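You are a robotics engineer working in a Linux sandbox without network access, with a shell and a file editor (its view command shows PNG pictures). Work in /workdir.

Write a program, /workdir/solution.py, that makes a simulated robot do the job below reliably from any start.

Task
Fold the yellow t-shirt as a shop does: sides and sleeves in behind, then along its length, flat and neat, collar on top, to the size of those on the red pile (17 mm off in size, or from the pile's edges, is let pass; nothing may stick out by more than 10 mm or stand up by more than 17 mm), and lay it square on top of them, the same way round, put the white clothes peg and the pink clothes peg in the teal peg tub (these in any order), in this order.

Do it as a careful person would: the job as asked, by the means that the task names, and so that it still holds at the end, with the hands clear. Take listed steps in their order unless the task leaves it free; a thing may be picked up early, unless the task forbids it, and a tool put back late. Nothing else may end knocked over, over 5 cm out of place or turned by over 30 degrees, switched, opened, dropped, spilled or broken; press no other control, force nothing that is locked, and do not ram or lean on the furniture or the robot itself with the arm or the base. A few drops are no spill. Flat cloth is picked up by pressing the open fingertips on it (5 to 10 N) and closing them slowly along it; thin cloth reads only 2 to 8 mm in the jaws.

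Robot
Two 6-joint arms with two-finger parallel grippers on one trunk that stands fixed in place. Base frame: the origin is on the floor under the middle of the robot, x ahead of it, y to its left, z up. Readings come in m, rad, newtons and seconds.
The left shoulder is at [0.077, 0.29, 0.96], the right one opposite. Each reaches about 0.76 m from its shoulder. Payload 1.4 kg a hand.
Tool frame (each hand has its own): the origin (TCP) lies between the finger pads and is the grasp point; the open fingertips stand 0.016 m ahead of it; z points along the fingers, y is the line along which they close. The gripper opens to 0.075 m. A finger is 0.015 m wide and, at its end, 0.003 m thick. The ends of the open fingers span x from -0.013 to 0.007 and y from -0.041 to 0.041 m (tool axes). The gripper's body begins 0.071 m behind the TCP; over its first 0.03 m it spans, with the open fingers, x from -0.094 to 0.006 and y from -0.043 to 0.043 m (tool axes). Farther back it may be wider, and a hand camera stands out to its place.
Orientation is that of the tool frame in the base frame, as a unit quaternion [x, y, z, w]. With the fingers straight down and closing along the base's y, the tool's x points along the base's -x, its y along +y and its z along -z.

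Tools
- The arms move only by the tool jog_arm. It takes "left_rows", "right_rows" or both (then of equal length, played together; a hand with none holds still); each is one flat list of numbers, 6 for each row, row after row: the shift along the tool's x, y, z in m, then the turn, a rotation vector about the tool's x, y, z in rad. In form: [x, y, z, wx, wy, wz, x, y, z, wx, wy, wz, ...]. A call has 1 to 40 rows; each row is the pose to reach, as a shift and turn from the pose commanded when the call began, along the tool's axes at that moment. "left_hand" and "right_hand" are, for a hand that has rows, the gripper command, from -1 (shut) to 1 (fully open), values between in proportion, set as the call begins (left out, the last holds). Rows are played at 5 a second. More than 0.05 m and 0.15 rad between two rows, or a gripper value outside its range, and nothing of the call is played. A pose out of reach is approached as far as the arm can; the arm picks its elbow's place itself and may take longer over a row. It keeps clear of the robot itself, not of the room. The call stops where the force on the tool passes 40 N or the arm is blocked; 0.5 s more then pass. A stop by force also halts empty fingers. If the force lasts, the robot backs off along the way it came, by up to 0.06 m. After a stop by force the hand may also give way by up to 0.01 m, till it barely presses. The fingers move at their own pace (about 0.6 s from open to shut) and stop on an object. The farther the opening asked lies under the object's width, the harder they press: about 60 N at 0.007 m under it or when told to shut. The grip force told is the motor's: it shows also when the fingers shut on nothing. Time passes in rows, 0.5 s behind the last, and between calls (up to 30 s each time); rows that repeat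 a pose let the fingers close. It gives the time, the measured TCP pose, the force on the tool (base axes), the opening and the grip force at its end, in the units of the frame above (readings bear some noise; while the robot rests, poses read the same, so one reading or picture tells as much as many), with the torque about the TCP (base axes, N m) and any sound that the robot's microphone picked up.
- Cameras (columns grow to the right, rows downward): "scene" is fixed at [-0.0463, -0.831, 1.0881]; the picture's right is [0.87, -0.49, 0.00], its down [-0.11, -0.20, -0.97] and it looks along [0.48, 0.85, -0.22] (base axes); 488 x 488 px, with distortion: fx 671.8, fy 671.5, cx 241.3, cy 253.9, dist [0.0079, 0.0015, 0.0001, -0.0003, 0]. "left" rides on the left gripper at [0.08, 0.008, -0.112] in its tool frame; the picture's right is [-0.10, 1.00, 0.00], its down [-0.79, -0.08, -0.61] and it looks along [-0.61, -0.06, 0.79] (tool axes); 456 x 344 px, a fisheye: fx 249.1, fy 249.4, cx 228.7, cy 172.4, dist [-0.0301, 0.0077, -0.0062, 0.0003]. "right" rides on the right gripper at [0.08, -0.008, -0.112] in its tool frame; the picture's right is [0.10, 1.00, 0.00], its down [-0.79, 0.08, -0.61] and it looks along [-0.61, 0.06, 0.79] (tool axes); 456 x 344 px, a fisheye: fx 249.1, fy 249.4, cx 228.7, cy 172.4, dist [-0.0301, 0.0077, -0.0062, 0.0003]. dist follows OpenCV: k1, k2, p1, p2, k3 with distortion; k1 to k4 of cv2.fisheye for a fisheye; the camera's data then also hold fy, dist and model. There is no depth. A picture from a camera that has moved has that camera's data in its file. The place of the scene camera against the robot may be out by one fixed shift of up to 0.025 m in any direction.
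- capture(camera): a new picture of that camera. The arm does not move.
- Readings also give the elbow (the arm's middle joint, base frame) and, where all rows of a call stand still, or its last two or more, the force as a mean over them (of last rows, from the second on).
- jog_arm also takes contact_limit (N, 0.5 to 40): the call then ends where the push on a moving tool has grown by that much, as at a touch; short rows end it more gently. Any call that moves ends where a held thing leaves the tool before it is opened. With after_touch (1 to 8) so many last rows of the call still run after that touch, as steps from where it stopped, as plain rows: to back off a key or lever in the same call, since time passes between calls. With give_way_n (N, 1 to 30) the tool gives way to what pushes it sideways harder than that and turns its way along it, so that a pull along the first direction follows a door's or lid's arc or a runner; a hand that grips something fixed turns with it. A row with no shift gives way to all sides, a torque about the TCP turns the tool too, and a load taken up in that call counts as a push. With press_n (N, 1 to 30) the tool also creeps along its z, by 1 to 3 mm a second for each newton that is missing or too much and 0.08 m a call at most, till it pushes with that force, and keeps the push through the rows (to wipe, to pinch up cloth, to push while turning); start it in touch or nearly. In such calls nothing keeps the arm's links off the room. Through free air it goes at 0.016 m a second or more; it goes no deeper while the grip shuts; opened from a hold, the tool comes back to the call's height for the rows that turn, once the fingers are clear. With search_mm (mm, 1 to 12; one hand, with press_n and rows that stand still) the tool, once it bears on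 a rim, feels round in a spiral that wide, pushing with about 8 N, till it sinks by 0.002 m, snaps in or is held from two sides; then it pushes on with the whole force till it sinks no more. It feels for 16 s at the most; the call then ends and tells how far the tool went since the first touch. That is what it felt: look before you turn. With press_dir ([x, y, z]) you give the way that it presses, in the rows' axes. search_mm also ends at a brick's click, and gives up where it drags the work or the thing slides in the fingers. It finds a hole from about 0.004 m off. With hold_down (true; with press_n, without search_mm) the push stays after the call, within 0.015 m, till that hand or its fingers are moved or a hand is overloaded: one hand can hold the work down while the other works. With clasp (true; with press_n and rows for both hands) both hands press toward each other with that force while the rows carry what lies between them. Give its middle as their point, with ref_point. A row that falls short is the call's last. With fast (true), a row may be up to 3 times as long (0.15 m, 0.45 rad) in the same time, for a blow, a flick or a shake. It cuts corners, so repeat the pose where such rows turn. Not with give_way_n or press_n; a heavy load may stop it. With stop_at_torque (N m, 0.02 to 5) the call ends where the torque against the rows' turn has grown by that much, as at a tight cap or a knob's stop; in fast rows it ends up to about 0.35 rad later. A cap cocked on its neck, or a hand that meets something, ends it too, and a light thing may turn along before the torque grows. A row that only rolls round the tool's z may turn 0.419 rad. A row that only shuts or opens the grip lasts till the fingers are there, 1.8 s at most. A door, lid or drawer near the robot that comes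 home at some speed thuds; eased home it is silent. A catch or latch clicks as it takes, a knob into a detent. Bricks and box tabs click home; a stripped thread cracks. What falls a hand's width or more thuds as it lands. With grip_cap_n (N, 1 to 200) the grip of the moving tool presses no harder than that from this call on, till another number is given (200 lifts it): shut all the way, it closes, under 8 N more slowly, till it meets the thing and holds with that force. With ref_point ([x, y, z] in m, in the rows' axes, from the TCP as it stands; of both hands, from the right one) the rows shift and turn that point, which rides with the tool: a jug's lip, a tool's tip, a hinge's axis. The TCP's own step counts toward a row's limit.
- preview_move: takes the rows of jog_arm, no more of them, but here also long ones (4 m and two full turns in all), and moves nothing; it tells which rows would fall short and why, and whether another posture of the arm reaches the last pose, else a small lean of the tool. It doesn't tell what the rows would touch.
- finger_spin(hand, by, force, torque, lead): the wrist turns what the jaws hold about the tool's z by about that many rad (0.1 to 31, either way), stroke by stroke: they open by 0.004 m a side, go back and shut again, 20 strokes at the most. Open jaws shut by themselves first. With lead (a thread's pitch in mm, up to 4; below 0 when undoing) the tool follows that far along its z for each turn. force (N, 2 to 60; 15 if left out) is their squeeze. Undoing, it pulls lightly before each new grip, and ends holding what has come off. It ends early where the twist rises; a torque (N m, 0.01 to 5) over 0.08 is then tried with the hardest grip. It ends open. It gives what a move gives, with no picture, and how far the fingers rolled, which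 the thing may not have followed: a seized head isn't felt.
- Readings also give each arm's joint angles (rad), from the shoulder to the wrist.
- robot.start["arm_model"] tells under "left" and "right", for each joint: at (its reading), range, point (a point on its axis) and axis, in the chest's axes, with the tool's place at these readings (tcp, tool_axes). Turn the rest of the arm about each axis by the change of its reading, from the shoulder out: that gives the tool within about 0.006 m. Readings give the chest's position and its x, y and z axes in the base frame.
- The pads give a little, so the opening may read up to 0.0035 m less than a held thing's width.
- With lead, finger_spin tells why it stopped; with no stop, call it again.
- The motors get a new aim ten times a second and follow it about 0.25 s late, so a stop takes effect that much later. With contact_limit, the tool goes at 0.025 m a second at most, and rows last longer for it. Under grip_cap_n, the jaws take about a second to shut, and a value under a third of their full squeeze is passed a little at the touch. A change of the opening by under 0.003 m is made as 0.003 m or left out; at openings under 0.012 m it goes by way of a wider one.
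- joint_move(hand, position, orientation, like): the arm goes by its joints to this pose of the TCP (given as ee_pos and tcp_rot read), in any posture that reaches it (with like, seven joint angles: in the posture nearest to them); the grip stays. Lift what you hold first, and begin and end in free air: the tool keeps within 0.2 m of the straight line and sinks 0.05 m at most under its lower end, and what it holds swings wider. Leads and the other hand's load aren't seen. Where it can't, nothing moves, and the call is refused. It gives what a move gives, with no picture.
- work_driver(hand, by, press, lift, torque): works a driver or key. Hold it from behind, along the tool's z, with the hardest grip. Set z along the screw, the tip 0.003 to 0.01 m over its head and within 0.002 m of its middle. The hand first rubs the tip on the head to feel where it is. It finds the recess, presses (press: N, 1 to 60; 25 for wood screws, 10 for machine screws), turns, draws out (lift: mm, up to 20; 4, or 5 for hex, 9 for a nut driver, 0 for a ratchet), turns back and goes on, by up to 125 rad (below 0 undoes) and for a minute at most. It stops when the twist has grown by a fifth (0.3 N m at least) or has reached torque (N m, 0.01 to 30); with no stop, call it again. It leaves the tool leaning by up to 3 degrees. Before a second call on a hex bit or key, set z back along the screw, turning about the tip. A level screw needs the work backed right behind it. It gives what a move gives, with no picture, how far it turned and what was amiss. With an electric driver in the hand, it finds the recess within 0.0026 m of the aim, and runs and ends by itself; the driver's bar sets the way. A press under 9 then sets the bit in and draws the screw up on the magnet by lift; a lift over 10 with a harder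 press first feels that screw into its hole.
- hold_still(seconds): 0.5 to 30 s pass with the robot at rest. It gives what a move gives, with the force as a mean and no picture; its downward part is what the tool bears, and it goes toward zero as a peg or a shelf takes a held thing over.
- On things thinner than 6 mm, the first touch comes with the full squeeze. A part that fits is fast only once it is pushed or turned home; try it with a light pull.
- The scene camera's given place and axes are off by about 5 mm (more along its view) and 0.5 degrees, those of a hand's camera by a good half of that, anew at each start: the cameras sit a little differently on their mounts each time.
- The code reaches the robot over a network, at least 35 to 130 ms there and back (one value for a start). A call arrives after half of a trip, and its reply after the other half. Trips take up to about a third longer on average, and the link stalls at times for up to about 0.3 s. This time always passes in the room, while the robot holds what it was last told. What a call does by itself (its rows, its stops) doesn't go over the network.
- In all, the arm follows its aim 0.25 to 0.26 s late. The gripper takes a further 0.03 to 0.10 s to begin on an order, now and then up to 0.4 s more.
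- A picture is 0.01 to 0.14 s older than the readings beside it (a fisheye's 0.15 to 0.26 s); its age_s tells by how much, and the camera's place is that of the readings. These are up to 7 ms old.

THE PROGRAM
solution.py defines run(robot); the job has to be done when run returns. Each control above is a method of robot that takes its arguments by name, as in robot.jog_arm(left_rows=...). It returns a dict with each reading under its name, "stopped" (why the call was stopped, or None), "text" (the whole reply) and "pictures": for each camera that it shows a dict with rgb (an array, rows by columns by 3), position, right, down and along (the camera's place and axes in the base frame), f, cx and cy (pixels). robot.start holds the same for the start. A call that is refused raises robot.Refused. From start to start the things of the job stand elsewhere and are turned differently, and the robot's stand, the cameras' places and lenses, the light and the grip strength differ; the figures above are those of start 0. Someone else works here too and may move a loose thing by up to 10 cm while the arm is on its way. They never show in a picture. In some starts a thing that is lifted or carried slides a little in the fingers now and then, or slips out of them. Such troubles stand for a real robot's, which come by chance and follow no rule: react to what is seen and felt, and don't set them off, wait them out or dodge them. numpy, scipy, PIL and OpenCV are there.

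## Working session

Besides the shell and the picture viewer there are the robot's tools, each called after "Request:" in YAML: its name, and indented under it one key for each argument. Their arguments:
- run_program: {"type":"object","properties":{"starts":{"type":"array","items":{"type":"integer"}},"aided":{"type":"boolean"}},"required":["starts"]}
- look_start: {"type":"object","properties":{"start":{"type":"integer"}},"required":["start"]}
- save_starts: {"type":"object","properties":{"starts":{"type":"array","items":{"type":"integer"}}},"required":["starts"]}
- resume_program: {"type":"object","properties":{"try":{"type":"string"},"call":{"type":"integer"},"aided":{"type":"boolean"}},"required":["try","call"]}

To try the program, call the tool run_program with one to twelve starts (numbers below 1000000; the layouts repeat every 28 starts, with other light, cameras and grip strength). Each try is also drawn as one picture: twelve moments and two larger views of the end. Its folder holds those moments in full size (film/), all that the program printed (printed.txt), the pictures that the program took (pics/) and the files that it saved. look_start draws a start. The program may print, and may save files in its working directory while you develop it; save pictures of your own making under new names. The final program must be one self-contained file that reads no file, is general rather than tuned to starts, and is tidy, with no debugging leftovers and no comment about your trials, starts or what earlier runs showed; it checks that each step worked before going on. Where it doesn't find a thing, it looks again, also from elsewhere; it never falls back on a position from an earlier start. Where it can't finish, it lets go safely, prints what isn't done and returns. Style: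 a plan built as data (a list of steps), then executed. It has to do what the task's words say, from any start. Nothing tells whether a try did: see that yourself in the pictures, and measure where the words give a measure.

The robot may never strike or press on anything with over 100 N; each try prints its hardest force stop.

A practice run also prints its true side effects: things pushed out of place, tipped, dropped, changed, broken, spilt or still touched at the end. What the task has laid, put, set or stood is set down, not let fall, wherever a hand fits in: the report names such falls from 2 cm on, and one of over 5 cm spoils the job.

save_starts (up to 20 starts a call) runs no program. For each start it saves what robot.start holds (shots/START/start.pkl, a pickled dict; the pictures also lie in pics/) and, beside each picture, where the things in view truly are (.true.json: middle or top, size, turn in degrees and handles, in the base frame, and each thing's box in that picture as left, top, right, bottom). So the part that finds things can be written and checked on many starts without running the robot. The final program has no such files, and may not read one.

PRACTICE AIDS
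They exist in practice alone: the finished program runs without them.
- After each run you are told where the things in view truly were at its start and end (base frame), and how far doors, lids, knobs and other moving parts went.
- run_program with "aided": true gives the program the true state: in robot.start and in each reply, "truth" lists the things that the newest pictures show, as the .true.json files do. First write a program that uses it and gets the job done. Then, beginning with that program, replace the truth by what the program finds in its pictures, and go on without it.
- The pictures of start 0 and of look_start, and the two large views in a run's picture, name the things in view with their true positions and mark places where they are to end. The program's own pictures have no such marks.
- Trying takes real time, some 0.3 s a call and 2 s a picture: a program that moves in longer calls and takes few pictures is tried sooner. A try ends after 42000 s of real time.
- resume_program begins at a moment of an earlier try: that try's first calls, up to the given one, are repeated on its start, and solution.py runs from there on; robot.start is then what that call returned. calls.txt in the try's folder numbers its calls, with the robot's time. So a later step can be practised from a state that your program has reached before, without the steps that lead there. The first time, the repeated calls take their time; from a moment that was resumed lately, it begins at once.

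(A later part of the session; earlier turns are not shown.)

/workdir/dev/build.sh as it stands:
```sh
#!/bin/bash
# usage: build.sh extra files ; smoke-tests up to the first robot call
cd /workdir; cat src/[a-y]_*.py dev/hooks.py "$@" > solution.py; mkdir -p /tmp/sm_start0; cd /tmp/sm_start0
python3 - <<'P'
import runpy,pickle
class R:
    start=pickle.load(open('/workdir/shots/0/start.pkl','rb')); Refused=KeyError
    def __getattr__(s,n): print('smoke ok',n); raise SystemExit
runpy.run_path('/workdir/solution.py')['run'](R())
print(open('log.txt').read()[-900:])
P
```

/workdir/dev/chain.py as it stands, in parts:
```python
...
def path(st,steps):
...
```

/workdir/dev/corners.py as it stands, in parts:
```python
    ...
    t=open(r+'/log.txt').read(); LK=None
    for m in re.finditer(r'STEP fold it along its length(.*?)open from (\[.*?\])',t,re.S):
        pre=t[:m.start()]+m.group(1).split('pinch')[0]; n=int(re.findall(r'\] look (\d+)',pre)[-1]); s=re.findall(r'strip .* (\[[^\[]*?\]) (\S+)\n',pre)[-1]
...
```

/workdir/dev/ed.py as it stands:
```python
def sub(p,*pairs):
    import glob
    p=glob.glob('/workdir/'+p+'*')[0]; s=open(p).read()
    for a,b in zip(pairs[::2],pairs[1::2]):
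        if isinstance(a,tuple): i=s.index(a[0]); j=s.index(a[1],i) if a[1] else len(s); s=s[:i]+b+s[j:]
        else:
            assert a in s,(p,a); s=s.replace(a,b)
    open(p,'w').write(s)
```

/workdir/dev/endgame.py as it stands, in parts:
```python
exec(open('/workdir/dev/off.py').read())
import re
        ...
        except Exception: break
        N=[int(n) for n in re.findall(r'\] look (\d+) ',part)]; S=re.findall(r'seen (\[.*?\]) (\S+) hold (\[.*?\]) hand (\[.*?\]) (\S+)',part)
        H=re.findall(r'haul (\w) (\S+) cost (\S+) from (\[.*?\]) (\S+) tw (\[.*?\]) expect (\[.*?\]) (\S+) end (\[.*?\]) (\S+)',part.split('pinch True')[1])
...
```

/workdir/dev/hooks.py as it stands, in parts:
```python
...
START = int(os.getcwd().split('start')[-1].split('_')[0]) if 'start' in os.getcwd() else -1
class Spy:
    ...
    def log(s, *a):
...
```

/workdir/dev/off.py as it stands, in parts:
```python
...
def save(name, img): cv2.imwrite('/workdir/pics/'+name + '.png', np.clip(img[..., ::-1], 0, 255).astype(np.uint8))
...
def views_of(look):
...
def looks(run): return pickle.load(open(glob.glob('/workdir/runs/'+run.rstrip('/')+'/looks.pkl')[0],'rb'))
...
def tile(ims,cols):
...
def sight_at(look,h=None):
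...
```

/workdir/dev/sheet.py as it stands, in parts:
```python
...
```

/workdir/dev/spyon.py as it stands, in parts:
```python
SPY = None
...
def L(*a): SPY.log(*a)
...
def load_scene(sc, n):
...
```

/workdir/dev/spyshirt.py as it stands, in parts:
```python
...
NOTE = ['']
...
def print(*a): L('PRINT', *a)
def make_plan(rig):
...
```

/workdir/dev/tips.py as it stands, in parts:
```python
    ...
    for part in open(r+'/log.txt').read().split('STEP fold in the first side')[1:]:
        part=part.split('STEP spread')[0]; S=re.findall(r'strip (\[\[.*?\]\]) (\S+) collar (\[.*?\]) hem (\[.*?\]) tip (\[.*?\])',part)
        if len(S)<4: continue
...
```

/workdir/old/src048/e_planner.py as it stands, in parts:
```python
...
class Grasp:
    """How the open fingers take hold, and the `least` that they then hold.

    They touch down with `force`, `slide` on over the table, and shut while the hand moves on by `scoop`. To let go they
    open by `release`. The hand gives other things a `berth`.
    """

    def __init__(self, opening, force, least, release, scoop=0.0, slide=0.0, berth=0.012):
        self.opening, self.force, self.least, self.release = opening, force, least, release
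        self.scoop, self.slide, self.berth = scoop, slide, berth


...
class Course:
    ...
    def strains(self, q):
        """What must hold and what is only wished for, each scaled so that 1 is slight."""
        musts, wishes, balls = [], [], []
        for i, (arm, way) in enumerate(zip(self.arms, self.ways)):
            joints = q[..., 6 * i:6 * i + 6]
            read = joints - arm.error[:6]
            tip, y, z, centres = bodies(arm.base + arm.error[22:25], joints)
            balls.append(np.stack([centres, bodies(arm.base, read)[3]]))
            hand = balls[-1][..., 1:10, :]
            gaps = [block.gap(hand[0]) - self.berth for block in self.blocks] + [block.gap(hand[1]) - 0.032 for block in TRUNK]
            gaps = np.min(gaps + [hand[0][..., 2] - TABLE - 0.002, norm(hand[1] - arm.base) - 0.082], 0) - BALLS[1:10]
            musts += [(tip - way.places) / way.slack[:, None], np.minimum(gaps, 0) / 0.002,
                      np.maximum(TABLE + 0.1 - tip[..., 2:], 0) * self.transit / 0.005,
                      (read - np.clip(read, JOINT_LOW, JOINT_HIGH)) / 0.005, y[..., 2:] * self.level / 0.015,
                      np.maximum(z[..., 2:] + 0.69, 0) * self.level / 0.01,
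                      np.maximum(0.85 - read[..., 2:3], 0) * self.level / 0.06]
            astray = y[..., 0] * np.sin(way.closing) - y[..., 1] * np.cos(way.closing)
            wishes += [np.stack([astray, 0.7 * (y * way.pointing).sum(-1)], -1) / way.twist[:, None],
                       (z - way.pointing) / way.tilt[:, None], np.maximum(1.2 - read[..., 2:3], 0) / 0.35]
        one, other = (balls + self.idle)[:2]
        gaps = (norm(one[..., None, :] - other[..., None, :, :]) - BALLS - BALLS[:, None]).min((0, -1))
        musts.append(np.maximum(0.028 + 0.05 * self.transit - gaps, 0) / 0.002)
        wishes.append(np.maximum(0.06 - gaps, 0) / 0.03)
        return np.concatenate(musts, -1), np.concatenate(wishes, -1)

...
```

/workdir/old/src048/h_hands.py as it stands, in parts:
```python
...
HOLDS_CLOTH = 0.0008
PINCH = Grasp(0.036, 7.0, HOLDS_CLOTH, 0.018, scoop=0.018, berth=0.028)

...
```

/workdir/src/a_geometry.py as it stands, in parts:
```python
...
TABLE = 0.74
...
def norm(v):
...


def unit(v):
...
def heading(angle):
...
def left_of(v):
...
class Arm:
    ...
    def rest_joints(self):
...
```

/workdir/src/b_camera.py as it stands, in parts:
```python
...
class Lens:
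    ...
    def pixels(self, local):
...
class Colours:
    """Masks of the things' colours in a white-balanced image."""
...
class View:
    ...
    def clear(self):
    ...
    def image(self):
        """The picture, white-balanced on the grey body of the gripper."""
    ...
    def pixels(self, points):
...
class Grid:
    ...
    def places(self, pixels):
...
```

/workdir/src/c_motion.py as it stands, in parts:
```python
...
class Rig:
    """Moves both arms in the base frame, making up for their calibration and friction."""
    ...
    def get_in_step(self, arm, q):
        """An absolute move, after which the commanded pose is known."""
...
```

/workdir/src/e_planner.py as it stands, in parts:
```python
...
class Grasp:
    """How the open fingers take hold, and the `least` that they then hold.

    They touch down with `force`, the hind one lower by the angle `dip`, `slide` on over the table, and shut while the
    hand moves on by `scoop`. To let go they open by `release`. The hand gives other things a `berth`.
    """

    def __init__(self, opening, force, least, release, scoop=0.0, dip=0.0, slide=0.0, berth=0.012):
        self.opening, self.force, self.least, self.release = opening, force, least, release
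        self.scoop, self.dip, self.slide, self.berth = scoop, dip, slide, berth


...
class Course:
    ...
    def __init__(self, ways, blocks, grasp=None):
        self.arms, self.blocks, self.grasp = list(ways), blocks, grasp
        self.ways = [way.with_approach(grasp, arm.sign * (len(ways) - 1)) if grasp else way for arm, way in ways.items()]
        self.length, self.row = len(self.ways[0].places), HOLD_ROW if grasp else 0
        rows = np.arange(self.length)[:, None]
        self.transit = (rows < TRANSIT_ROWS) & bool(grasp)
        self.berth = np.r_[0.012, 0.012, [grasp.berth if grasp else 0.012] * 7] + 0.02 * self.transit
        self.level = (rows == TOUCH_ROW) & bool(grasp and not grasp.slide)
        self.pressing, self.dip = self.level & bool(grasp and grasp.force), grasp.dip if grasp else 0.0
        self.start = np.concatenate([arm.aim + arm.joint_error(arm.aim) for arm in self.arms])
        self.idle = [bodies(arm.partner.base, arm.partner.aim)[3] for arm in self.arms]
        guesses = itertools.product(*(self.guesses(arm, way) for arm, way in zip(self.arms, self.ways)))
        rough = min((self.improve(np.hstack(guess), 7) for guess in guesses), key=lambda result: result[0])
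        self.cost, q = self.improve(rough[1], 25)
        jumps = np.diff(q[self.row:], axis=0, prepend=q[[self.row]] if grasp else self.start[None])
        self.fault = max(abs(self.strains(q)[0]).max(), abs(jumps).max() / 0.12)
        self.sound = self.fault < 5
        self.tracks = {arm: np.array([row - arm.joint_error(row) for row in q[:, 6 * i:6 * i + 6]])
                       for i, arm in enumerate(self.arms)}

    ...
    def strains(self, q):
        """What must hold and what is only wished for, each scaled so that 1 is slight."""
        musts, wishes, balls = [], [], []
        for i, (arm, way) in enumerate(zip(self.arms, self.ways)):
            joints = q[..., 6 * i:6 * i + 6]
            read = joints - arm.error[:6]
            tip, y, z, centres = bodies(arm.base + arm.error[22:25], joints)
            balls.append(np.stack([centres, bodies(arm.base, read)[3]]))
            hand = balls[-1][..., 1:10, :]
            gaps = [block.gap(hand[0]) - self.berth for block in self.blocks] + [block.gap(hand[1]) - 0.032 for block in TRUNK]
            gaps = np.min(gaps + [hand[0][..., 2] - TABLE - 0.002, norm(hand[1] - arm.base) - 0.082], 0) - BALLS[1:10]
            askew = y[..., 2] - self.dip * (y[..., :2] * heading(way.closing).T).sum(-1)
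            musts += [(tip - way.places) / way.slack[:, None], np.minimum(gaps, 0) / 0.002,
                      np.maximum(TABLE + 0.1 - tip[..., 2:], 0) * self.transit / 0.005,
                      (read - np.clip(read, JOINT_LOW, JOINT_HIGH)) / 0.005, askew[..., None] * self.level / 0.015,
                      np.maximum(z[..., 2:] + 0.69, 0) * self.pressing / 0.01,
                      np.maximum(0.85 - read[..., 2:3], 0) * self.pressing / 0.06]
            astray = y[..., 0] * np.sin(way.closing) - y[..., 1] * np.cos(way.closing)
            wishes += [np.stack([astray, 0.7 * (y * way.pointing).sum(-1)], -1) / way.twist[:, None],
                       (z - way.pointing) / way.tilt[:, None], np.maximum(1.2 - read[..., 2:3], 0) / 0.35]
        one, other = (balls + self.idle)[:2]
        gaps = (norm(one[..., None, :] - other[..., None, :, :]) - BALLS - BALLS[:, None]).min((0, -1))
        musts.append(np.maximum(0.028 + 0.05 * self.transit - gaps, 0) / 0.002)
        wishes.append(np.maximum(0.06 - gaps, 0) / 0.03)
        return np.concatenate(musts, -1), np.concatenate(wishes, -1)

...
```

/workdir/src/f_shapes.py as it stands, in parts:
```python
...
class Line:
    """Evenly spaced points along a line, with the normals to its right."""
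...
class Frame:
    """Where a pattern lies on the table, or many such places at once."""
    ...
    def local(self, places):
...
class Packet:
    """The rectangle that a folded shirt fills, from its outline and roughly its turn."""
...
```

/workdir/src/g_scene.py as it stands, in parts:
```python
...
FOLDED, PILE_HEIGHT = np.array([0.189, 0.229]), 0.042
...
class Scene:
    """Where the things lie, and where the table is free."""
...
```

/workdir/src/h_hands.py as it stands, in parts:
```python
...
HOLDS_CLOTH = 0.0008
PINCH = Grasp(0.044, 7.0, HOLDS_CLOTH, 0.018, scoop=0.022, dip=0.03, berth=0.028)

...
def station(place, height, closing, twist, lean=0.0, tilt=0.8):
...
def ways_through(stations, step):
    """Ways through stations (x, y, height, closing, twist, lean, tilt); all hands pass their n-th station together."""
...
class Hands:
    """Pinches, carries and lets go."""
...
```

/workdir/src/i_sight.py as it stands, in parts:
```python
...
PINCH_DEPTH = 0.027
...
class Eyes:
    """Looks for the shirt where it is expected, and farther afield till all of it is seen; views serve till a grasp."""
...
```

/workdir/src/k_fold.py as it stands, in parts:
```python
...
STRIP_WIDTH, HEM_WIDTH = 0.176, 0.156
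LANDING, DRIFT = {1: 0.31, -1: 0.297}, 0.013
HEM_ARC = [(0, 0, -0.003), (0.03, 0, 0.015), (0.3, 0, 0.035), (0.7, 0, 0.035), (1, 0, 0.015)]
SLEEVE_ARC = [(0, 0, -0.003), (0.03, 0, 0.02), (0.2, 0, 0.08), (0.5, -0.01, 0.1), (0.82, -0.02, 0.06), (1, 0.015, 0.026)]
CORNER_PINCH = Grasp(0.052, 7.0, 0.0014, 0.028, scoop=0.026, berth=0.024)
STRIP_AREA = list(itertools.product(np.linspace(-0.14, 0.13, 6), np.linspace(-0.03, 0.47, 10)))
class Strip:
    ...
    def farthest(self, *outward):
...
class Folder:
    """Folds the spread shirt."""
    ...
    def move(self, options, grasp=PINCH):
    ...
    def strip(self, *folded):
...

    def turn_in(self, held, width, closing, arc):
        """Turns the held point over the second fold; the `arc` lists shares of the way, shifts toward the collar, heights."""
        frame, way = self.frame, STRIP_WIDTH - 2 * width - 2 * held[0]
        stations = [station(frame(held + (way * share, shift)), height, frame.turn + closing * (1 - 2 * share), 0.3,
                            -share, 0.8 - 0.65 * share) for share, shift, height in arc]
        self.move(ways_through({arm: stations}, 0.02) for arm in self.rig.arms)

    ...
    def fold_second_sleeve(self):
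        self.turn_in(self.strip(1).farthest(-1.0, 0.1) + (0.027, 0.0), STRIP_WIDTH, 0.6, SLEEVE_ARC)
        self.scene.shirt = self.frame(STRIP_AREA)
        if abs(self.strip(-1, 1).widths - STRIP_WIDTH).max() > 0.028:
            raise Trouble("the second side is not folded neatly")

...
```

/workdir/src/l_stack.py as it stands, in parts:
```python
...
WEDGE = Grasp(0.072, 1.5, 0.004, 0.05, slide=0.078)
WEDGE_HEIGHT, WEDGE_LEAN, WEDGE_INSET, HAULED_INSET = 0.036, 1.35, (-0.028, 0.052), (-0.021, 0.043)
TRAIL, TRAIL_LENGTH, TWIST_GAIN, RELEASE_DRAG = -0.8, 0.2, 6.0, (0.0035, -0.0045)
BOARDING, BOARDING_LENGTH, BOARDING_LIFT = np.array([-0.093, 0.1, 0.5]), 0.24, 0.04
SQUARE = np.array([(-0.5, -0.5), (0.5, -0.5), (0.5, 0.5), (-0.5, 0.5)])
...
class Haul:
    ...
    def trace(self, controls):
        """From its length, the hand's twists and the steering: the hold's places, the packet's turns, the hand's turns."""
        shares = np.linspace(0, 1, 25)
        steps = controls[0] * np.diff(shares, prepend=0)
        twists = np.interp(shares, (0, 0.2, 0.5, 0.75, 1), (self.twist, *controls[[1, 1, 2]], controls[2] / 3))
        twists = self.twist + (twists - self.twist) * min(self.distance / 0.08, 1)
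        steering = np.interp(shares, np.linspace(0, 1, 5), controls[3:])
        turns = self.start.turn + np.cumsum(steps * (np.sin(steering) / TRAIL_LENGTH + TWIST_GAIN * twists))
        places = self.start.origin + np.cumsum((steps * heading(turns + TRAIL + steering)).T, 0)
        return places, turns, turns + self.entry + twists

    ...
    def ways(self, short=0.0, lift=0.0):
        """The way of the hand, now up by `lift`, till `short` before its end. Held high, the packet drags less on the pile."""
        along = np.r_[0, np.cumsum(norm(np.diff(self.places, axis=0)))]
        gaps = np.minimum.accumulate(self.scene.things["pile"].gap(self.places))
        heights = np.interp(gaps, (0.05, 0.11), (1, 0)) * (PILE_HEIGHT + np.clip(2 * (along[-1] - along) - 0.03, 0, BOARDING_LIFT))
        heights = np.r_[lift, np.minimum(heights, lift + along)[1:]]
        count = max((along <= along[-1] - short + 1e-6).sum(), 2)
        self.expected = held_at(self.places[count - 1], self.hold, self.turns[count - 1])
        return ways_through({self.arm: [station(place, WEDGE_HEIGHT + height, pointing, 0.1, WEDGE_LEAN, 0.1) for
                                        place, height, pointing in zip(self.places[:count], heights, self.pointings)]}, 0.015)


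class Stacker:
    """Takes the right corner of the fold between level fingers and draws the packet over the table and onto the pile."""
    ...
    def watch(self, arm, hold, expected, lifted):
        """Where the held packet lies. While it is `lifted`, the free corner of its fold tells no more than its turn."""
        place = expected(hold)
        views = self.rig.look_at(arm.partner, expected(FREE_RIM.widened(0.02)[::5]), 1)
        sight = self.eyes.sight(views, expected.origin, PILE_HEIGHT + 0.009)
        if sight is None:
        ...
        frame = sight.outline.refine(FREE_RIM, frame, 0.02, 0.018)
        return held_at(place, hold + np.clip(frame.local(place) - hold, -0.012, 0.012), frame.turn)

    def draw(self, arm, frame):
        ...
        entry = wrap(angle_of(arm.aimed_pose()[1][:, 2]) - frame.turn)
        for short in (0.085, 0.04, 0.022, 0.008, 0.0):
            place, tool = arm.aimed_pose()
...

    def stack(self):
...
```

```bash
cd /workdir; cat > /tmp/e.py <<'E'
exec(open('dev/ed.py').read())
sub('src/e', "They touch down with `force`, the hind one lower by the angle `dip`, `slide` on over the table, and shut while the\n    hand moves on by `scoop`. To let go they open by `release`.", "They touch down with `force`, `slide` on over the table, and shut while the hand moves on by `scoop`. To let go they\n    open by `release`.",
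 "scoop=0.0, dip=0.0, ", "scoop=0.0, ", "self.scoop, self.dip, self.slide, self.berth = scoop, dip, slide, berth", "self.scoop, self.slide, self.berth = scoop, slide, berth",
 "self.pressing, self.dip = self.level & bool(grasp and grasp.force), grasp.dip if grasp else 0.0", "self.pressing = self.level & bool(grasp and grasp.force)",
 "            askew = y[..., 2] - self.dip * (y[..., :2] * heading(way.closing).T).sum(-1)\n", "", "askew[..., None] * self.level", "y[..., 2:] * self.level")
sub('src/h', "Grasp(0.044, 7.0, HOLDS_CLOTH, 0.018, scoop=0.022, dip=0.03, berth=0.028)", "Grasp(0.036, 7.0, HOLDS_CLOTH, 0.018, scoop=0.018, berth=0.028)")
sub('src/k', ("HEM_ARC =", "CORNER_PINCH"), "SLEEVE_ROOT, SLEEVE_SLANT = np.array([-0.088, 0.413]), -0.7\n",
 ("    def turn_in(", "        self.scene.shirt = self.frame(STRIP_AREA)"), '''    def turn_in(self, held, goal, closing, rise):
        """Turns the held point over the second fold, on a low arc."""
        frame = self.frame
        arc = ((0, -0.003, 0.8), (0.03, 0.015, 0.8), (0.3, rise, 0.6), (0.7, rise, 0.3), (1, 0.005 + 0.3 * rise, 0.15))
        stations = [station(frame(held + (goal - held) * share), height, frame.turn + closing * (1 - 2 * share), 0.3,
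                            -share, tilt) for share, height, tilt in arc]
        self.move(ways_through({arm: stations}, 0.02) for arm in self.rig.arms)

    def fold_second_side(self):
        held = self.strip(1).farthest(-1.0, -1.0) + (0.024, 0.012)
        self.turn_in(held, (STRIP_WIDTH - 2 * HEM_WIDTH - held[0], held[1] + 0.006), 0.0, 0.035)

    def fold_second_sleeve(self):
        """The hem has drawn the sleeve inward; laid at its own slant, it draws that pleat out again."""
        tip = self.strip(1).farthest(-1.0, 0.1)
        goal = SLEEVE_ROOT + norm(tip - SLEEVE_ROOT) * heading(SLEEVE_SLANT)
        self.turn_in(tip + (PINCH_DEPTH, 0.0), goal - (PINCH_DEPTH, 0.0), 0.6, 0.07)
''')
sub('src/l', "(-0.021, 0.043)", "(-0.02, 0.04)", "(0.0035, -0.0045)", "(0.004, 0.0)",
 "BOARDING, BOARDING_LENGTH, BOARDING_LIFT = np.array([-0.093, 0.1, 0.5]), 0.24, 0.04", "BOARDING, BOARDING_LENGTH, BOARDING_LIFT = np.array([-0.093, 0.1, 0.5]), 0.24, ((0.05, 0.1), (0.0, 0.04))\nLEGS, HAUL_STEP = (0.085, 0.04, 0.015, 0.0), 0.015",
 "np.clip(2 * (along[-1] - along) - 0.03, 0, BOARDING_LIFT)", "np.interp(along[-1] - along, *BOARDING_LIFT)",
 "min(self.distance / 0.08, 1)", "min(self.distance / 0.04, 1)", "(0.085, 0.04, 0.022, 0.008, 0.0):", "LEGS:", "self.pointings)]}, 0.015)", "self.pointings)]}, HAUL_STEP)",
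 "-0.012, 0.012), frame.turn)", "-0.012, 0.012), frame.turn - 0.04)")
E
python3 /tmp/e.py
sed -i '/^if START % 2: BOARDING_LIFT/d' dev/spyshirt.py
cat > dev/x19.py <<'E'
# resume before the haul; parameters are popped from dev/queue.txt
def profiles(s): pass
def run(robot):
    global SPY
    import re
    Q = open('/workdir/dev/queue.txt').read().strip().split('\n'); 
    if START > 0: open('/workdir/dev/queue.txt', 'w').write('\n'.join(Q[1:]))
    exec(Q[0], globals()); SPY = Spy(robot); rig = Rig(SPY); L('PARAM', Q[0]); plan = make_plan(rig); sc = Scene(rig)
    for a in rig.arms: rig.get_in_step(a, a.rest_joints())
    load_scene(sc, START); hands, eyes = Hands(rig, sc), Eyes(rig, sc); folder = Folder(rig, sc, hands, eyes, None); st = Stacker(rig, sc, hands, eyes, folder)
    import glob
    t = open(sorted(glob.glob('/workdir/runs/*_start%d' % START))[0] + '/log.txt').read().split('STEP lay it on')[0]; m = re.findall(r'packet (\[.*?\]) (\[.*?\]) (\S+)', t)[-1]
    class P: frame = Frame(eval(m[1]), float(m[2]))
    folder.packet = P; NOTE[0] = 'the_pile'; L('STEP lay it on')
    try: st.stack()
    except Trouble as e: L('TROUBLE', e)
    except Exception: L('CRASH', traceback.format_exc()[-900:])
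E
cat > dev/queue.txt <<'E'
BOARDING_LIFT=((.05,.1),(0,.04))
BOARDING_LIFT=((.04,.08),(0,.02))
BOARDING_LIFT=((.12,.22),(0,.014)); HAUL_STEP=.045; LEGS=(.04,.015,0)
E
bash dev/build.sh dev/spyon.py dev/spyshirt.py && python3 dev/dry.py 143 12; bash dev/build.sh dev/spyon.py dev/spyshirt.py dev/x19.py
```

```text
smoke ok joint_move
[18|0|c4] True   seen [-7, 16] -0.036 hold [72, -76] hand [62, -63] 0.34
[18|0|c4]   haul r 0.21 cost 4.0 from [62, -63] -0.04 tw [0.17, 0.18] expect [2, 4] -0.03 end [71, -75] -0.03
[18|0|c4]   follow True [6.5] [[0.0, -0.0, 0.0]]
[18|0|c4]   open from [6.5]
[19|0|c4] look 12 the_pile 0.04 [0.603, -0.279] h10
[19|0|c5]   truth [[0, 0], [0, 0], [0, 0], [0, 0], [0, 0], [0, 0]]
[19|0|c5]   packet [0.188, 0.223] [0.607, -0.278] 4.8502
[19|0|c5]   profiles 28 3
[19|0|c5]   RESULT [188, 223] [1, 2] -0.028 over r,c,l,f [3, 1, 1, -3]
[19|0|c5] STEP put the white peg in the tub
[19|0|c5] STEP put the pink peg in the tub
[19|0|c5] PRINT Done.

smoke ok joint_move
```

Request:
resume_program:
  try: "048_start164"
  call: 294
  aided: true

```text
start 164: the program ran to its end; ended at 517 s after 45 calls; force stops 0; side effects: none; picture: runs/051_start164/film.png
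truly, at the start (base frame, m): yellow t-shirt middle [0.603, 0.07, 0.766], its own corners (two of the hem, then the upper outer ends) [[0.622, 0.071, 0.741], [0.568, 0.11, 0.741], [0.533, 0.134, 0.745], [0.693, 0.029, 0.741]], the middle of its top edge [0.556, 0.175, 0.741], 24% lying open; white clothes peg middle [0.494, -0.101, 0.748], turned -68.0 degrees; teal peg tub top [0.454, -0.288, 0.744], turned -66.0 degrees; pink clothes peg middle [0.418, -0.145, 0.748], turned 150.0 degrees; teal peg tub middle [0.454, -0.288, 0.76], turned -66.0 degrees; folded red t-shirt middle [0.678, -0.182, 0.771], turned -100.0 degrees; folded red t-shirt middle [0.676, -0.183, 0.75], turned -103.0 degrees
truly, at the end (base frame, m): yellow t-shirt middle [0.663, -0.181, 0.794], its own corners (two of the hem, then the upper outer ends) [[0.742, -0.156, 0.786], [0.706, -0.249, 0.791], [0.669, -0.18, 0.786], [0.724, -0.24, 0.793]], the middle of its top edge [0.781, -0.218, 0.783], 30% lying open; white clothes peg middle [0.591, -0.367, 0.748], turned -144.0 degrees; teal peg tub top [0.454, -0.288, 0.744], turned -66.0 degrees; pink clothes peg middle [0.387, -0.386, 0.748], turned 148.0 degrees; folded red t-shirt middle [0.678, -0.184, 0.771], turned -103.0 degrees; folded red t-shirt middle [0.676, -0.183, 0.75], turned -103.0 degrees; teal peg tub middle [0.454, -0.288, 0.76], turned -66.0 degrees; brass oil cup middle [0.42, 0.625, 0.758], turned 180.0 degrees
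```

```bash
cd /workdir; r=$(ls -d runs/05[1-9]* | tail -1); echo $r; sed 's/, /,/g; s/  */ /g' $r/log.txt | cut -c1-160 | grep -v follow
```

```text
runs/051_start164
[0|453|c3] PARAM BOARDING_LIFT=((.05,.1),(0,.04))
[2|456|c5] STEP lay it on
[10|464|c11] packet [0.181,0.227] [0.659,-0.183] 4.5131
[16|470|c16] look 1 the_pile 0.042 [0.418,0.304] h41
[16|470|c17] truth [[-323,-407],[-351,-209],[-547,-269],[-528,-435],[-552,-351],[-432,-327]]
[16|470|c17] packet [0.189,0.235] [0.417,0.311] 6.2637
[19|474|c18] haul r -0.1 cost 18.8 from [-387,-253] 1.74 tw [-0.0,-0.6] expect [-4,0] -0.002 end [62,-66] -0.002
[20|474|c18] course r 67 191 0.9 
[20|474|c19] ?? right hand would fall short: row 5,9 (row 5: the arm is stretched; short by 0.086 m and 3.822 rad; another posture of the arm reaches the last p
[53|483|c23] pinch True [7.4] [[-1.0,1.0,0.0]]
[53|483|c23] haul r -0.09 cost 18.8 from [-387,-253] 1.74 tw [0.0,-0.6] expect [-22,51] 0.453 end [62,-66] -0.002
[191|496|c27] look 2 the_pile 0.032 [0.722,-0.161] h118
[193|496|c28] truth [[86,-6],[30,163],[-149,128],[-75,-71],[-58,145],[-31,53]]
[193|496|c28] True seen [-34,56] 0.464 hold [74,-76] hand [67,21] 0.16
[193|496|c28] haul r -0.1 cost 2.1 from [67,21] 0.46 tw [-0.22,-0.16] expect [-16,27] 0.165 end [71,-76] 0.002
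[229|499|c31] look 3 the_pile 0.03 [0.698,-0.161] h100
[232|499|c32] truth [[73,126],[-112,124],[-85,-83],[93,-66],[-20,129],[-11,25]]
[232|499|c32] True seen [-16,26] 0.177 hold [74,-76] hand [70,-35] 0.009
[232|499|c32] haul r -0.11 cost 1.6 from [70,-35] 0.18 tw [-0.06,-0.13] expect [-9,11] 0.057 end [71,-76] 0.005
[279|504|c35] look 4 the_pile 0.039 [0.674,-0.189] h99
[281|504|c36] truth [[91,102],[-96,119],[-91,-92],[92,-91],[-3,124],[-4,8]]
[281|504|c36] True seen [2,23] -0.058 hold [72,-80] hand [69,-61] -0.059
[281|504|c36] haul r -0.11 cost 12.6 from [69,-61] -0.06 tw [0.11,0.35] expect [2,-1] -0.03 end [72,-83] -0.03
[302|506|c37] open from [7.1]
[329|516|c44] look 5 the_pile 0.043 [0.657,-0.187] h79
[329|516|c45] truth [[102,72],[-86,107],[-92,-111],[93,-119],[10,108],[0,-15]]
[329|516|c45] packet [0.194,0.229] [0.662,-0.187] 4.4347
[329|516|c45] RESULT [194,229] [3,3] -0.092 over r,c,l,f [15,11,3,9]
```

```bash
cd /workdir; python3 dev/sheet.py '051_start164/look*.png 051_start164/side05.png' 3 420
```

```text
(no output)
```

View /workdir/pics/tmp.png

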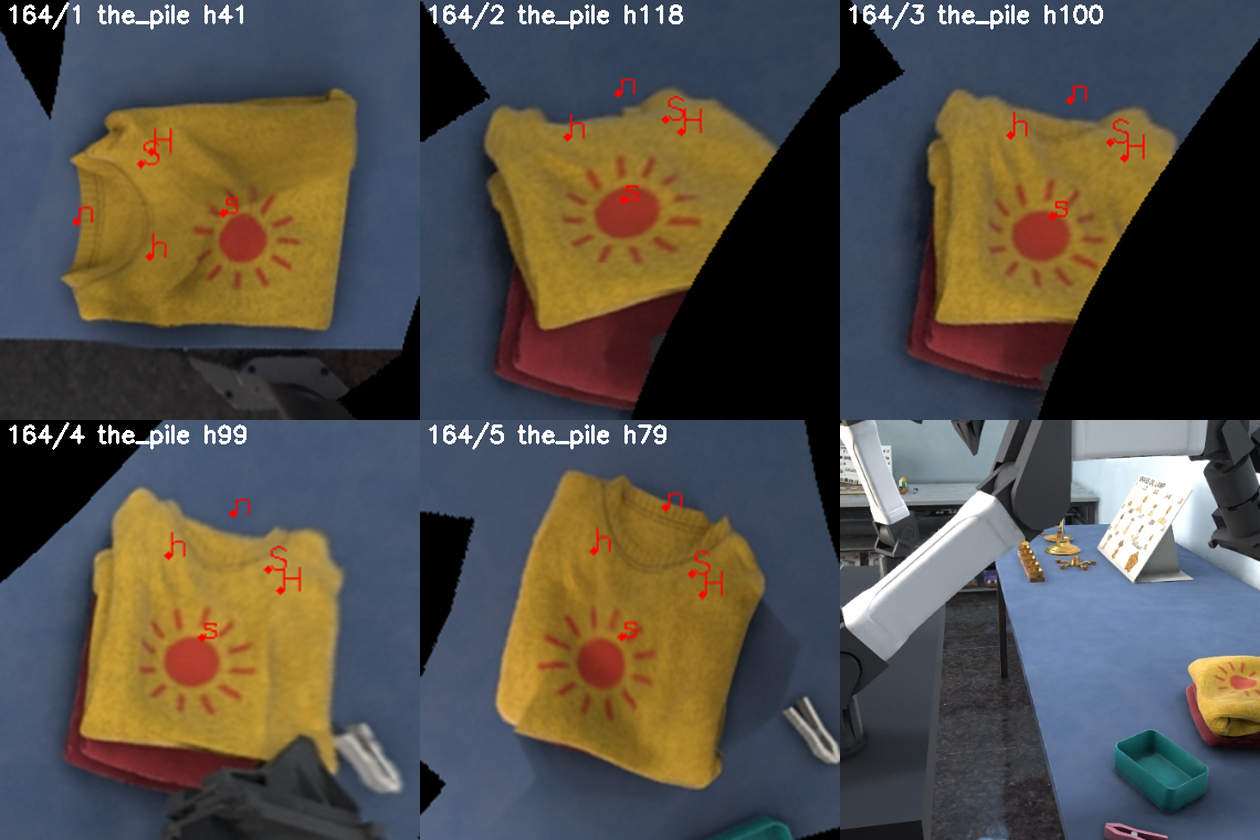

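```bash
cd /workdir; cat src/b_camera.py; cat > dev/prof.py <<'E'
exec(open('/workdir/dev/off.py').read())
ims=[]
for f in sorted(sum((glob.glob('/workdir/runs/%s_*/profiles.pkl'%x) for x in sys.argv[1:]),[])):
    for D in pickle.load(open(f,'rb')):
        for v in views_of(D):
            im=np.ascontiguousarray(v.rgb); cv2.putText(im,'%s %s h%d'%(f.split('start')[1][:3],v.arm.side[0],1000*(D['truth']['yellow t-shirt']['top_z']-TABLE)),(5,20),0,.6,(255,255,255),2); ims.append(cv2.resize(im,None,fx=.56,fy=.56,interpolation=cv2.INTER_AREA))
save('tmp',tile(ims,6))
E
python3 dev/prof.py 050
```

```text
# ---------------------------------------------------------------- pictures

HAND_OUTLINE_SHUT = np.array([(230, 122), (268, 175), (302, 228), (308, 248), (356, 244), (370, 300), (325, 344),
                              (140, 344), (118, 295), (126, 240), (160, 236), (195, 170)])
HAND_OUTLINE_OPEN = np.array([(165, 130), (184, 145), (186, 258), (228, 258), (232, 234), (285, 230), (281, 130),
                              (298, 120), (330, 160), (375, 200), (408, 245), (365, 305), (325, 344), (150, 344),
                              (105, 295), (68, 245)])


def camera_axes(picture):
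    u, _, v = np.linalg.svd(np.array([picture["right"], picture["down"], picture["along"]], float).T)
    return u @ v


def clear_pixels(side, shut):
    """The part of a hand camera's picture that its own gripper does not cover."""
    mask = np.zeros((344, 456), np.uint8)
    cv2.circle(mask, (228, 172), 250, 1, -1)
    cv2.rectangle(mask, (0, 0), (455, 343), 0, 5)
    cv2.fillPoly(mask, [HAND_OUTLINE_SHUT if shut else HAND_OUTLINE_OPEN], 0)
    return (mask if side == "left" else mask[:, ::-1]) > 0


class Lens:
    """A fisheye lens."""

    def __init__(self, picture):
        self.focal = np.array([picture["f"], picture["fy"]], float)
        self.centre = np.array([picture["cx"], picture["cy"]], float)
        self.k = np.array(picture["dist"], float)

    def stretch(self, angle):
        t, k = angle * angle, self.k
        return 1 + t * (k[0] + t * (k[1] + t * (k[2] + t * k[3])))

    def pixels(self, local):
        r = np.hypot(local[..., 0], local[..., 1]) + 1e-12
        angle = np.minimum(np.arctan2(r, local[..., 2]), 1.4)
        return local[..., :2] * (angle * self.stretch(angle) / r)[..., None] * self.focal + self.centre

    def rays(self, pixels):
        xy = (np.asarray(pixels, float) - self.centre) / self.focal
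        angle = r = norm(xy) + 1e-12
        for _ in range(5):
            angle = r / self.stretch(angle)
        return np.concatenate([xy * (np.sin(angle) / r)[..., None], np.cos(angle)[..., None]], -1)


class Colours:
    """Masks of the things' colours in a white-balanced image."""

    def __init__(self, image):
        self.smooth = cv2.GaussianBlur(image, (0, 0), 0.7) + 4
        red = np.log(self.smooth[..., 0] / self.smooth[..., 1])
        blue = np.log(self.smooth[..., 2] / self.smooth[..., 1])
        light = self.smooth.mean(2)
        self.table = (blue - red > 0.3) & (blue > 0.12) & (red < -0.08) & (red > -0.42) & (light > 30)
        level = np.median(light[self.table]) if self.table.any() else 110
        self.shirt = (blue < -0.4) & (red > 0.02) & (red < 0.12 - 0.26 * blue)
        self.print = (blue < -0.3) & (red > 0.17 - 0.26 * blue)
        self.things = {"white peg": (light > 1.3 * level) & (abs(red) < 0.13) & (abs(blue) < 0.15),
                       "pink peg": (red > 0.12) & (blue > 0.08),
                       "tub": red < -0.55,
                       "pile": (red > 0.27) & (blue > -0.04)}
        self.in_tub = {"white peg": (light > level) & (abs(red) < 0.16) & (abs(blue + 0.04) < 0.15), "pink peg": red > 0.2}


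class View:
    """A hand camera's picture, placed by the arm's present calibration."""

    def __init__(self, arm, rgb):
        self.arm, self.rgb, self.lens = arm, rgb, arm.lens
        self.q, self.way, self.shut = arm.read.copy(), arm.way.copy(), arm.width < 0.03
        self.nudge = np.zeros(6)
        self.place()

    def place(self):
        position, axes = self.arm.camera_at(self.q, self.way)
        self.position, self.axes = position + self.nudge[:3], rot_of(self.nudge[3:]) @ axes

    def clear(self):
        return clear_pixels(self.arm.side, self.shut)

    def image(self):
        """The picture, white-balanced on the grey body of the gripper."""
        grey = self.rgb[305:, 180:280].reshape(-1, 3).mean(0) + 4
        return (self.rgb * np.clip(grey[1] / grey, 0.87, 1.15)).astype(np.float32)

    def pixels(self, points):
        return self.lens.pixels((points - self.position) @ self.axes)

    def ground(self, pixels, height=0.0):
        rays = self.lens.rays(pixels) @ self.axes.T
        reach = (TABLE + height - self.position[2]) / np.minimum(rays[..., 2], -1e-3)
        return self.position[:2] + rays[..., :2] * reach[..., None]


class Grid:
    """A square raster on the table, seen from above: x runs up its rows and y to the left."""

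    def __init__(self, centre, half, cell):
        self.centre, self.cell, self.size = np.asarray(centre, float)[:2], cell, 2 * int(half / cell) + 1

    def places(self, pixels):
        return self.centre - (np.asarray(pixels, float)[..., ::-1] - self.size // 2) * self.cell

    def pixels(self, places):
        return ((self.centre - np.asarray(places)[..., :2]) / self.cell + self.size // 2)[..., ::-1]

    def all_places(self):
        return self.places(np.stack(np.meshgrid(np.arange(self.size), np.arange(self.size)), -1))

    def sample(self, raster, places):
        at = np.clip(np.round(self.pixels(places)).astype(int), 0, self.size - 1)
        return raster[at[..., 1], at[..., 0]]


def rectify(view, grid, height):
    """A view laid out on the grid, and how good it is at each place."""
    points = on_plane(grid.all_places(), height)
    at = view.pixels(points).astype(np.float32)
    inside = np.minimum(cv2.distanceTransform(view.clear().astype(np.uint8), cv2.DIST_L2, 3) / 10, 1)
    offset = view.position - points
    quality = cv2.remap(inside, at, None, cv2.INTER_LINEAR) * offset[..., 2]**2 / norm(offset)**3
    return cv2.remap(view.image(), at, None, cv2.INTER_CUBIC).clip(0), quality


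def top_view(views, grid, height):
    """The views merged on the grid with their exposures matched, and where any of them sees."""
    merged, weights = np.zeros((grid.size, grid.size, 3)), np.zeros((grid.size, grid.size))
    for view in views:
        image, quality = rectify(view, grid, height)
        shared = (quality > 0.3) & (weights > 0.3**10)
        if shared.sum() > 200:
            image *= np.median(merged[shared].sum(1) / (image[shared].sum(1) + 1))
        weights += quality**10
        merged += (image - merged) * (quality**10 / (weights + 1e-40))[..., None]
    return merged.astype(np.float32), weights > 1e-20
```

View /workdir/pics/tmp.png

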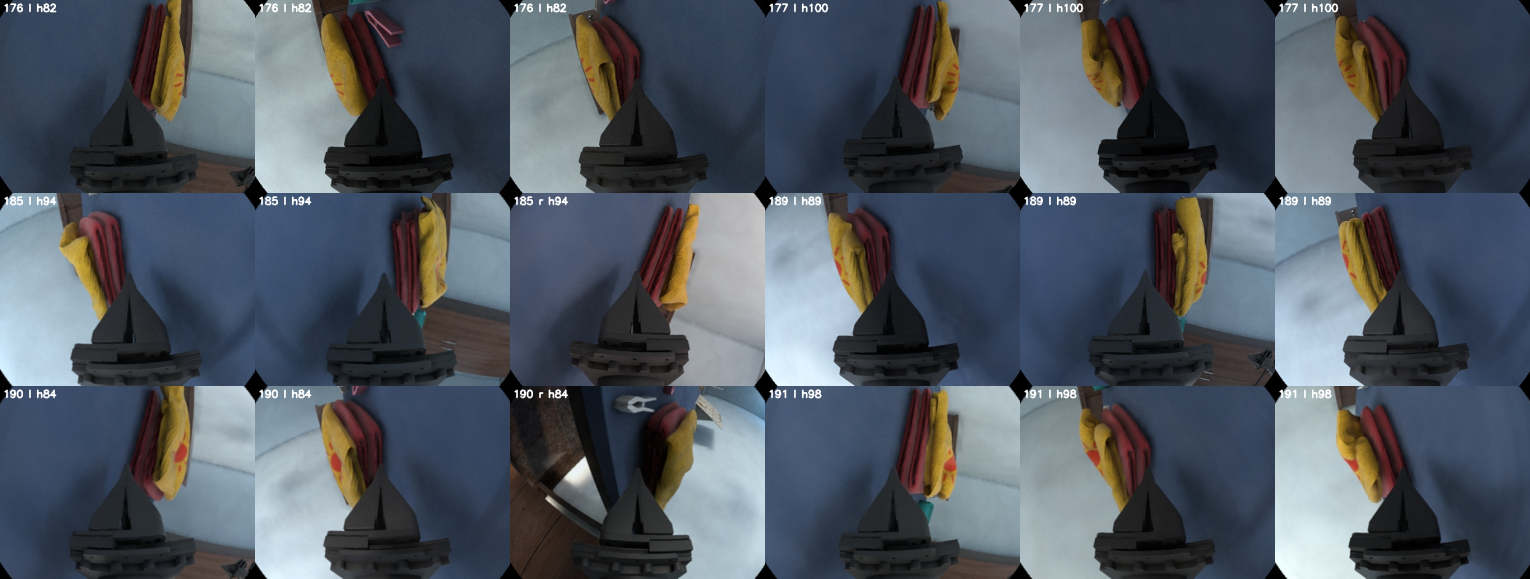

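```bash
cd /workdir; cat > dev/prof2.py <<'E'
exec(open('/workdir/dev/off.py').read())
def wall(v,places,heights):
    pts=np.concatenate(np.broadcast_arrays(places[None,:,:1],places[None,:,1:],TABLE+heights[:,None,None]),-1); at=v.pixels(pts).astype(np.float32)
    return cv2.remap(v.image(),at,None,cv2.INTER_CUBIC).clip(0),cv2.remap(v.clear().astype(np.uint8),at,None,cv2.INTER_NEAREST)>0
ims=[]
for f in sorted(sum((glob.glob('/workdir/runs/%s_*/profiles.pkl'%x) for x in sys.argv[1:]),[])):
    for D in pickle.load(open(f,'rb')):
        P=Frame(*D['pile']); T=1000*(D['truth']['yellow t-shirt']['top_z']-TABLE); o=[]
        for v in views_of(D):
            H=np.arange(-.02,.125,.0005); d=unit(P.origin-v.position[:2])
            im,cl=wall(v,P.origin+np.outer(np.arange(-.15,.15,.001),left_of(d)),H); c=Colours(im)
            m=ndimage.binary_opening((c.shirt|c.print)&cl,iterations=3); lab,n=ndimage.label(m); m=lab==1+np.bincount(lab.ravel())[1:].argmax(); top=H[m.any(1)].max()
            rim=Line(P(np.r_[SQUARE,SQUARE[:1]]*(FOLDED-.012)),.001); k=(rim.normals*unit(v.position[:2]-rim.points)).sum(1)>.3; k&=P.local(rim.points)[:,1]<.08; pl=rim.points[k]
            if len(pl)>10:
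                im2,cl2=wall(v,pl,H); c2=Colours(im2); r=ndimage.binary_opening(c2.things['pile'],iterations=2); ok=r.any(0)&cl2[:80].all(0); b=H[r.argmax(0)]*norm(P.origin-v.position[:2])/norm(pl-v.position[:2])
                b=np.median(b[ok]) if ok.sum()>10 else np.nan
            else: b=np.nan
            o.append('cam%.0f e%+.1f b%+.1f'%(1000*(v.position[2]-TABLE),1000*top-T,1000*b))
            im[m^ndimage.binary_erosion(m)]=255; im[abs(H)<.0003]=255; im[abs(H-.042)<.0003]=255; im[abs(H-T/1000)<.0003]=(0,255,0); ims.append(cv2.resize(im[::-1]*1.3,(500,240)))
        print(f.split('start')[1][:3],round(T),' | '.join(o))
save('tmp',tile(ims[:18],3))
E
python3 dev/prof2.py 050
```

```text
176 83 cam93 e-6.0 b-2.0 | cam78 e-5.5 b-27.0 | cam80 e-5.0 b-1.0
177 101 cam95 e+0.5 b+4.4 | cam84 e+1.0 b+2.2 | cam85 e-1.0 b+2.0
185 95 cam80 e+1.0 b+0.8 | cam90 e-9.0 b+5.3 | cam79 e-0.5 b+3.2
189 90 cam80 e-4.5 b+0.4 | cam98 e-4.0 b+2.2 | cam77 e-5.5 b-3.5
190 85 cam94 e-2.5 b+1.2 | cam79 e-4.5 b+0.7 | cam79 e-3.0 b+3.6
191 99 cam95 e-3.0 b-2.1 | cam82 e-2.5 b+4.8 | cam82 e+0.5 b+5.3
```

View /workdir/pics/tmp.png

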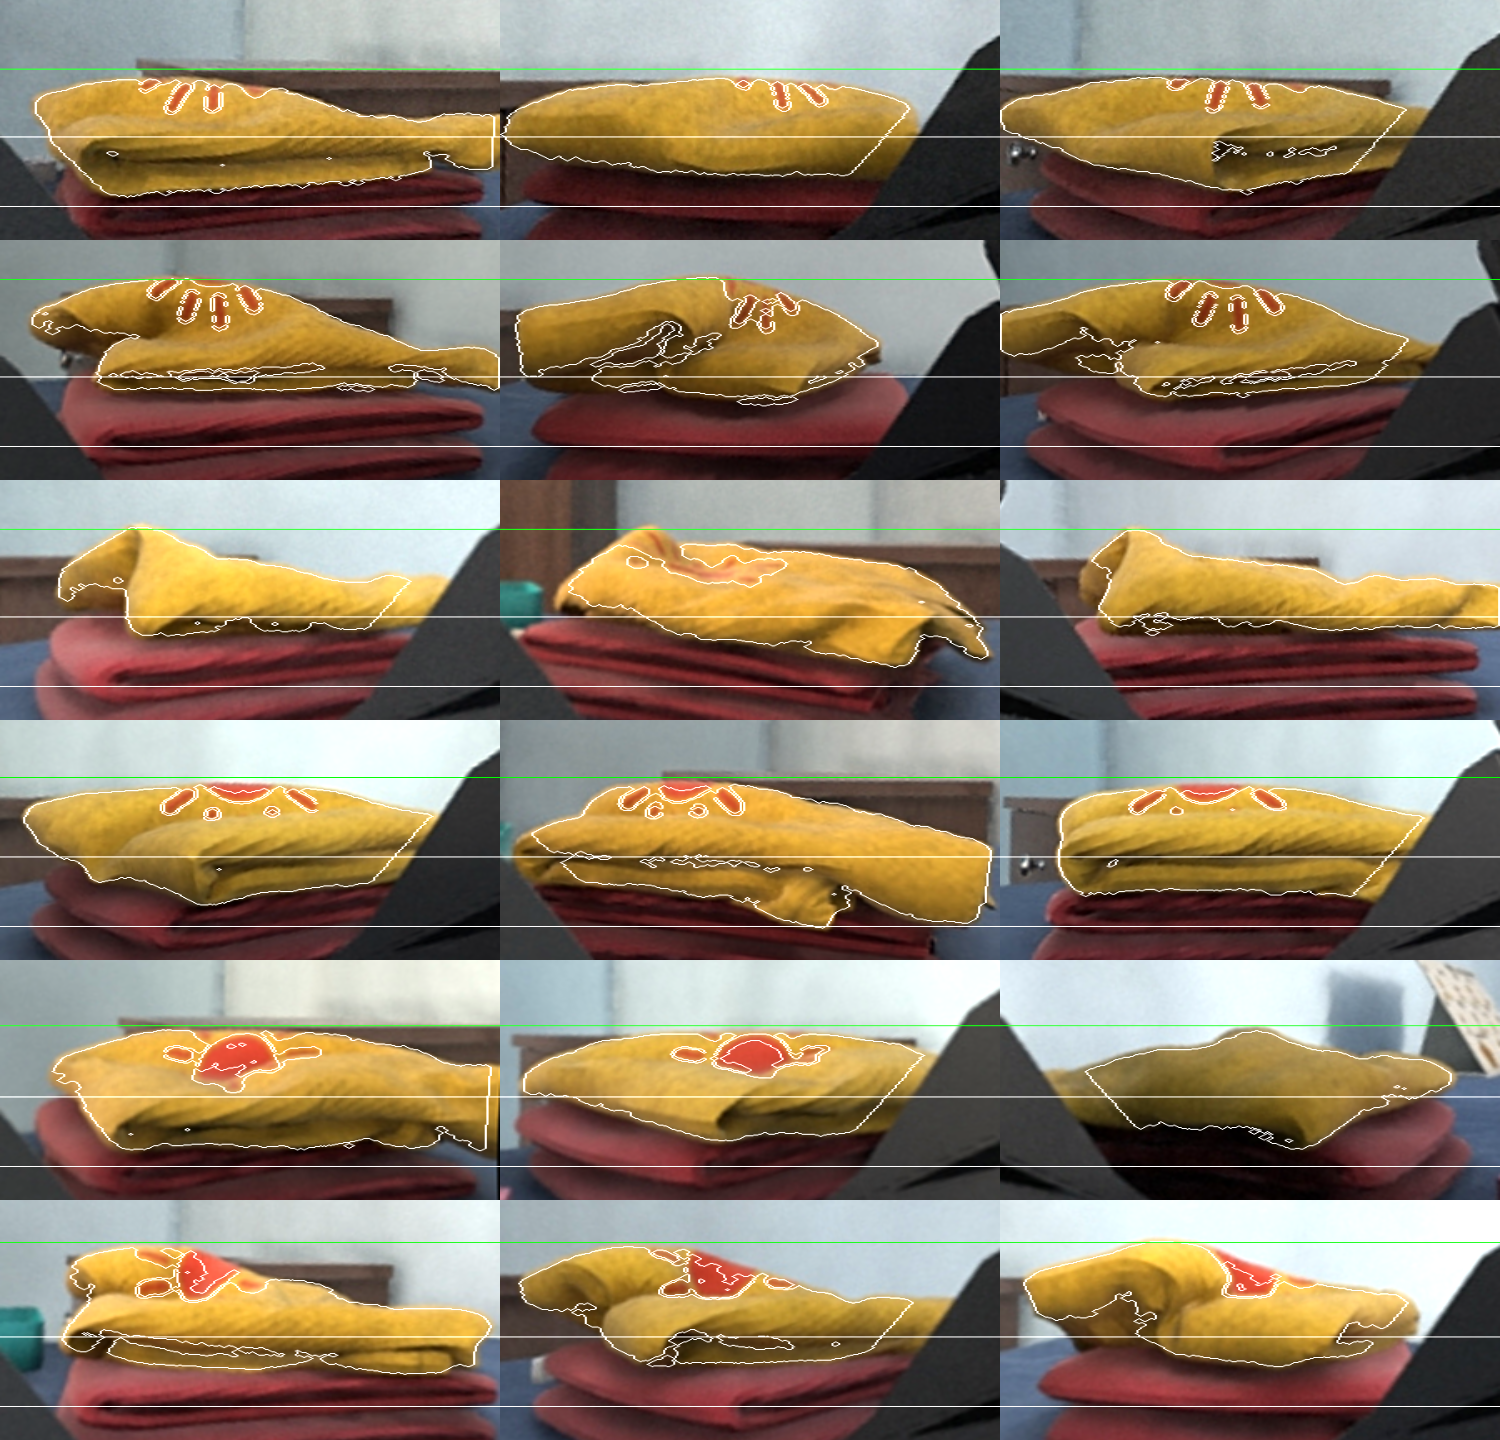

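```bash
cd /workdir; cat > dev/packs.py <<'E'
# packs.py size cols RUNS: packets upright, on the table and on the pile, with measures
exec(open('/workdir/dev/off.py').read())
import re
sz=int(sys.argv[1]); ims=[]
def pic(L,turn,name,P=None):
    s=sight_at(L); p=Packet(s.outline,turn); f=P or p.frame; q=p.frame.local(s.outline.points)
    b=np.r_[-q[:,0].min(),q[:,0].max(),-q[:,1].min()]-p.size[[0,0,1]]/2
    u=np.linspace(-.145,.145,sz); pl=f(np.stack(np.meshgrid(u,-u),-1)); im=cv2.remap(s.im,s.g.pixels(pl).astype(np.float32),None,cv2.INTER_CUBIC); im*=170/np.percentile(im[...,0],80); im=im.clip(0,255).astype(np.uint8)
    c=((FOLDED/2)/.29*sz).astype(int); cv2.rectangle(im,tuple(sz//2-c),tuple(sz//2+c),(255,255,255),1)
    h=1000*(L['truth']['yellow t-shirt']['top_z']-TABLE)-42*bool(P) if L['truth'] else 0
    cv2.putText(im,'%s h%d %dx%d'%(name,h,*(1000*np.ptp(q,axis=0))),(2,12),0,.45,(255,255,255),1); cv2.putText(im,'b %d %d %d  %dx%d'%(*(1000*b),*(1000*p.size)),(2,sz-4),0,.45,(255,255,255),1); ims.append(im)
for r in sorted(sum((glob.glob('/workdir/runs/%s_*'%x) for x in sys.argv[3:]),[])):
    t=open(r+'/log.txt').read(); LK=None
    for part in t.split('STEP fold it along')[1:]:
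        part=part.split('STEP spread')[0]; m=re.search(r'\] look (\d+) its_length.*?packet \[.*?\] \[.*?\] (\S+)',part,re.S)
        if not m: continue
        try: LK=LK or looks(os.path.basename(r))
        except Exception: break
        N=[int(n) for n in re.findall(r'\] look (\d+) ',part)]; k=r.split('start')[1]; pic(LK[int(m[1])-1],float(m[2]),k)
        if ' seen ' in part and LK[N[-1]-1]['h']>.055: P=Frame(*[LK[n-1]['haul']['pile'] for n in N if 'haul' in LK[n-1]][-1]); pic(LK[N[-1]-1],P.turn,k+'P',P)
        else: ims.append(0*ims[0])
save('tmp',tile(ims,int(sys.argv[2])))
E
python3 dev/packs.py 190 8 047 048
```

```text
(no output)
```

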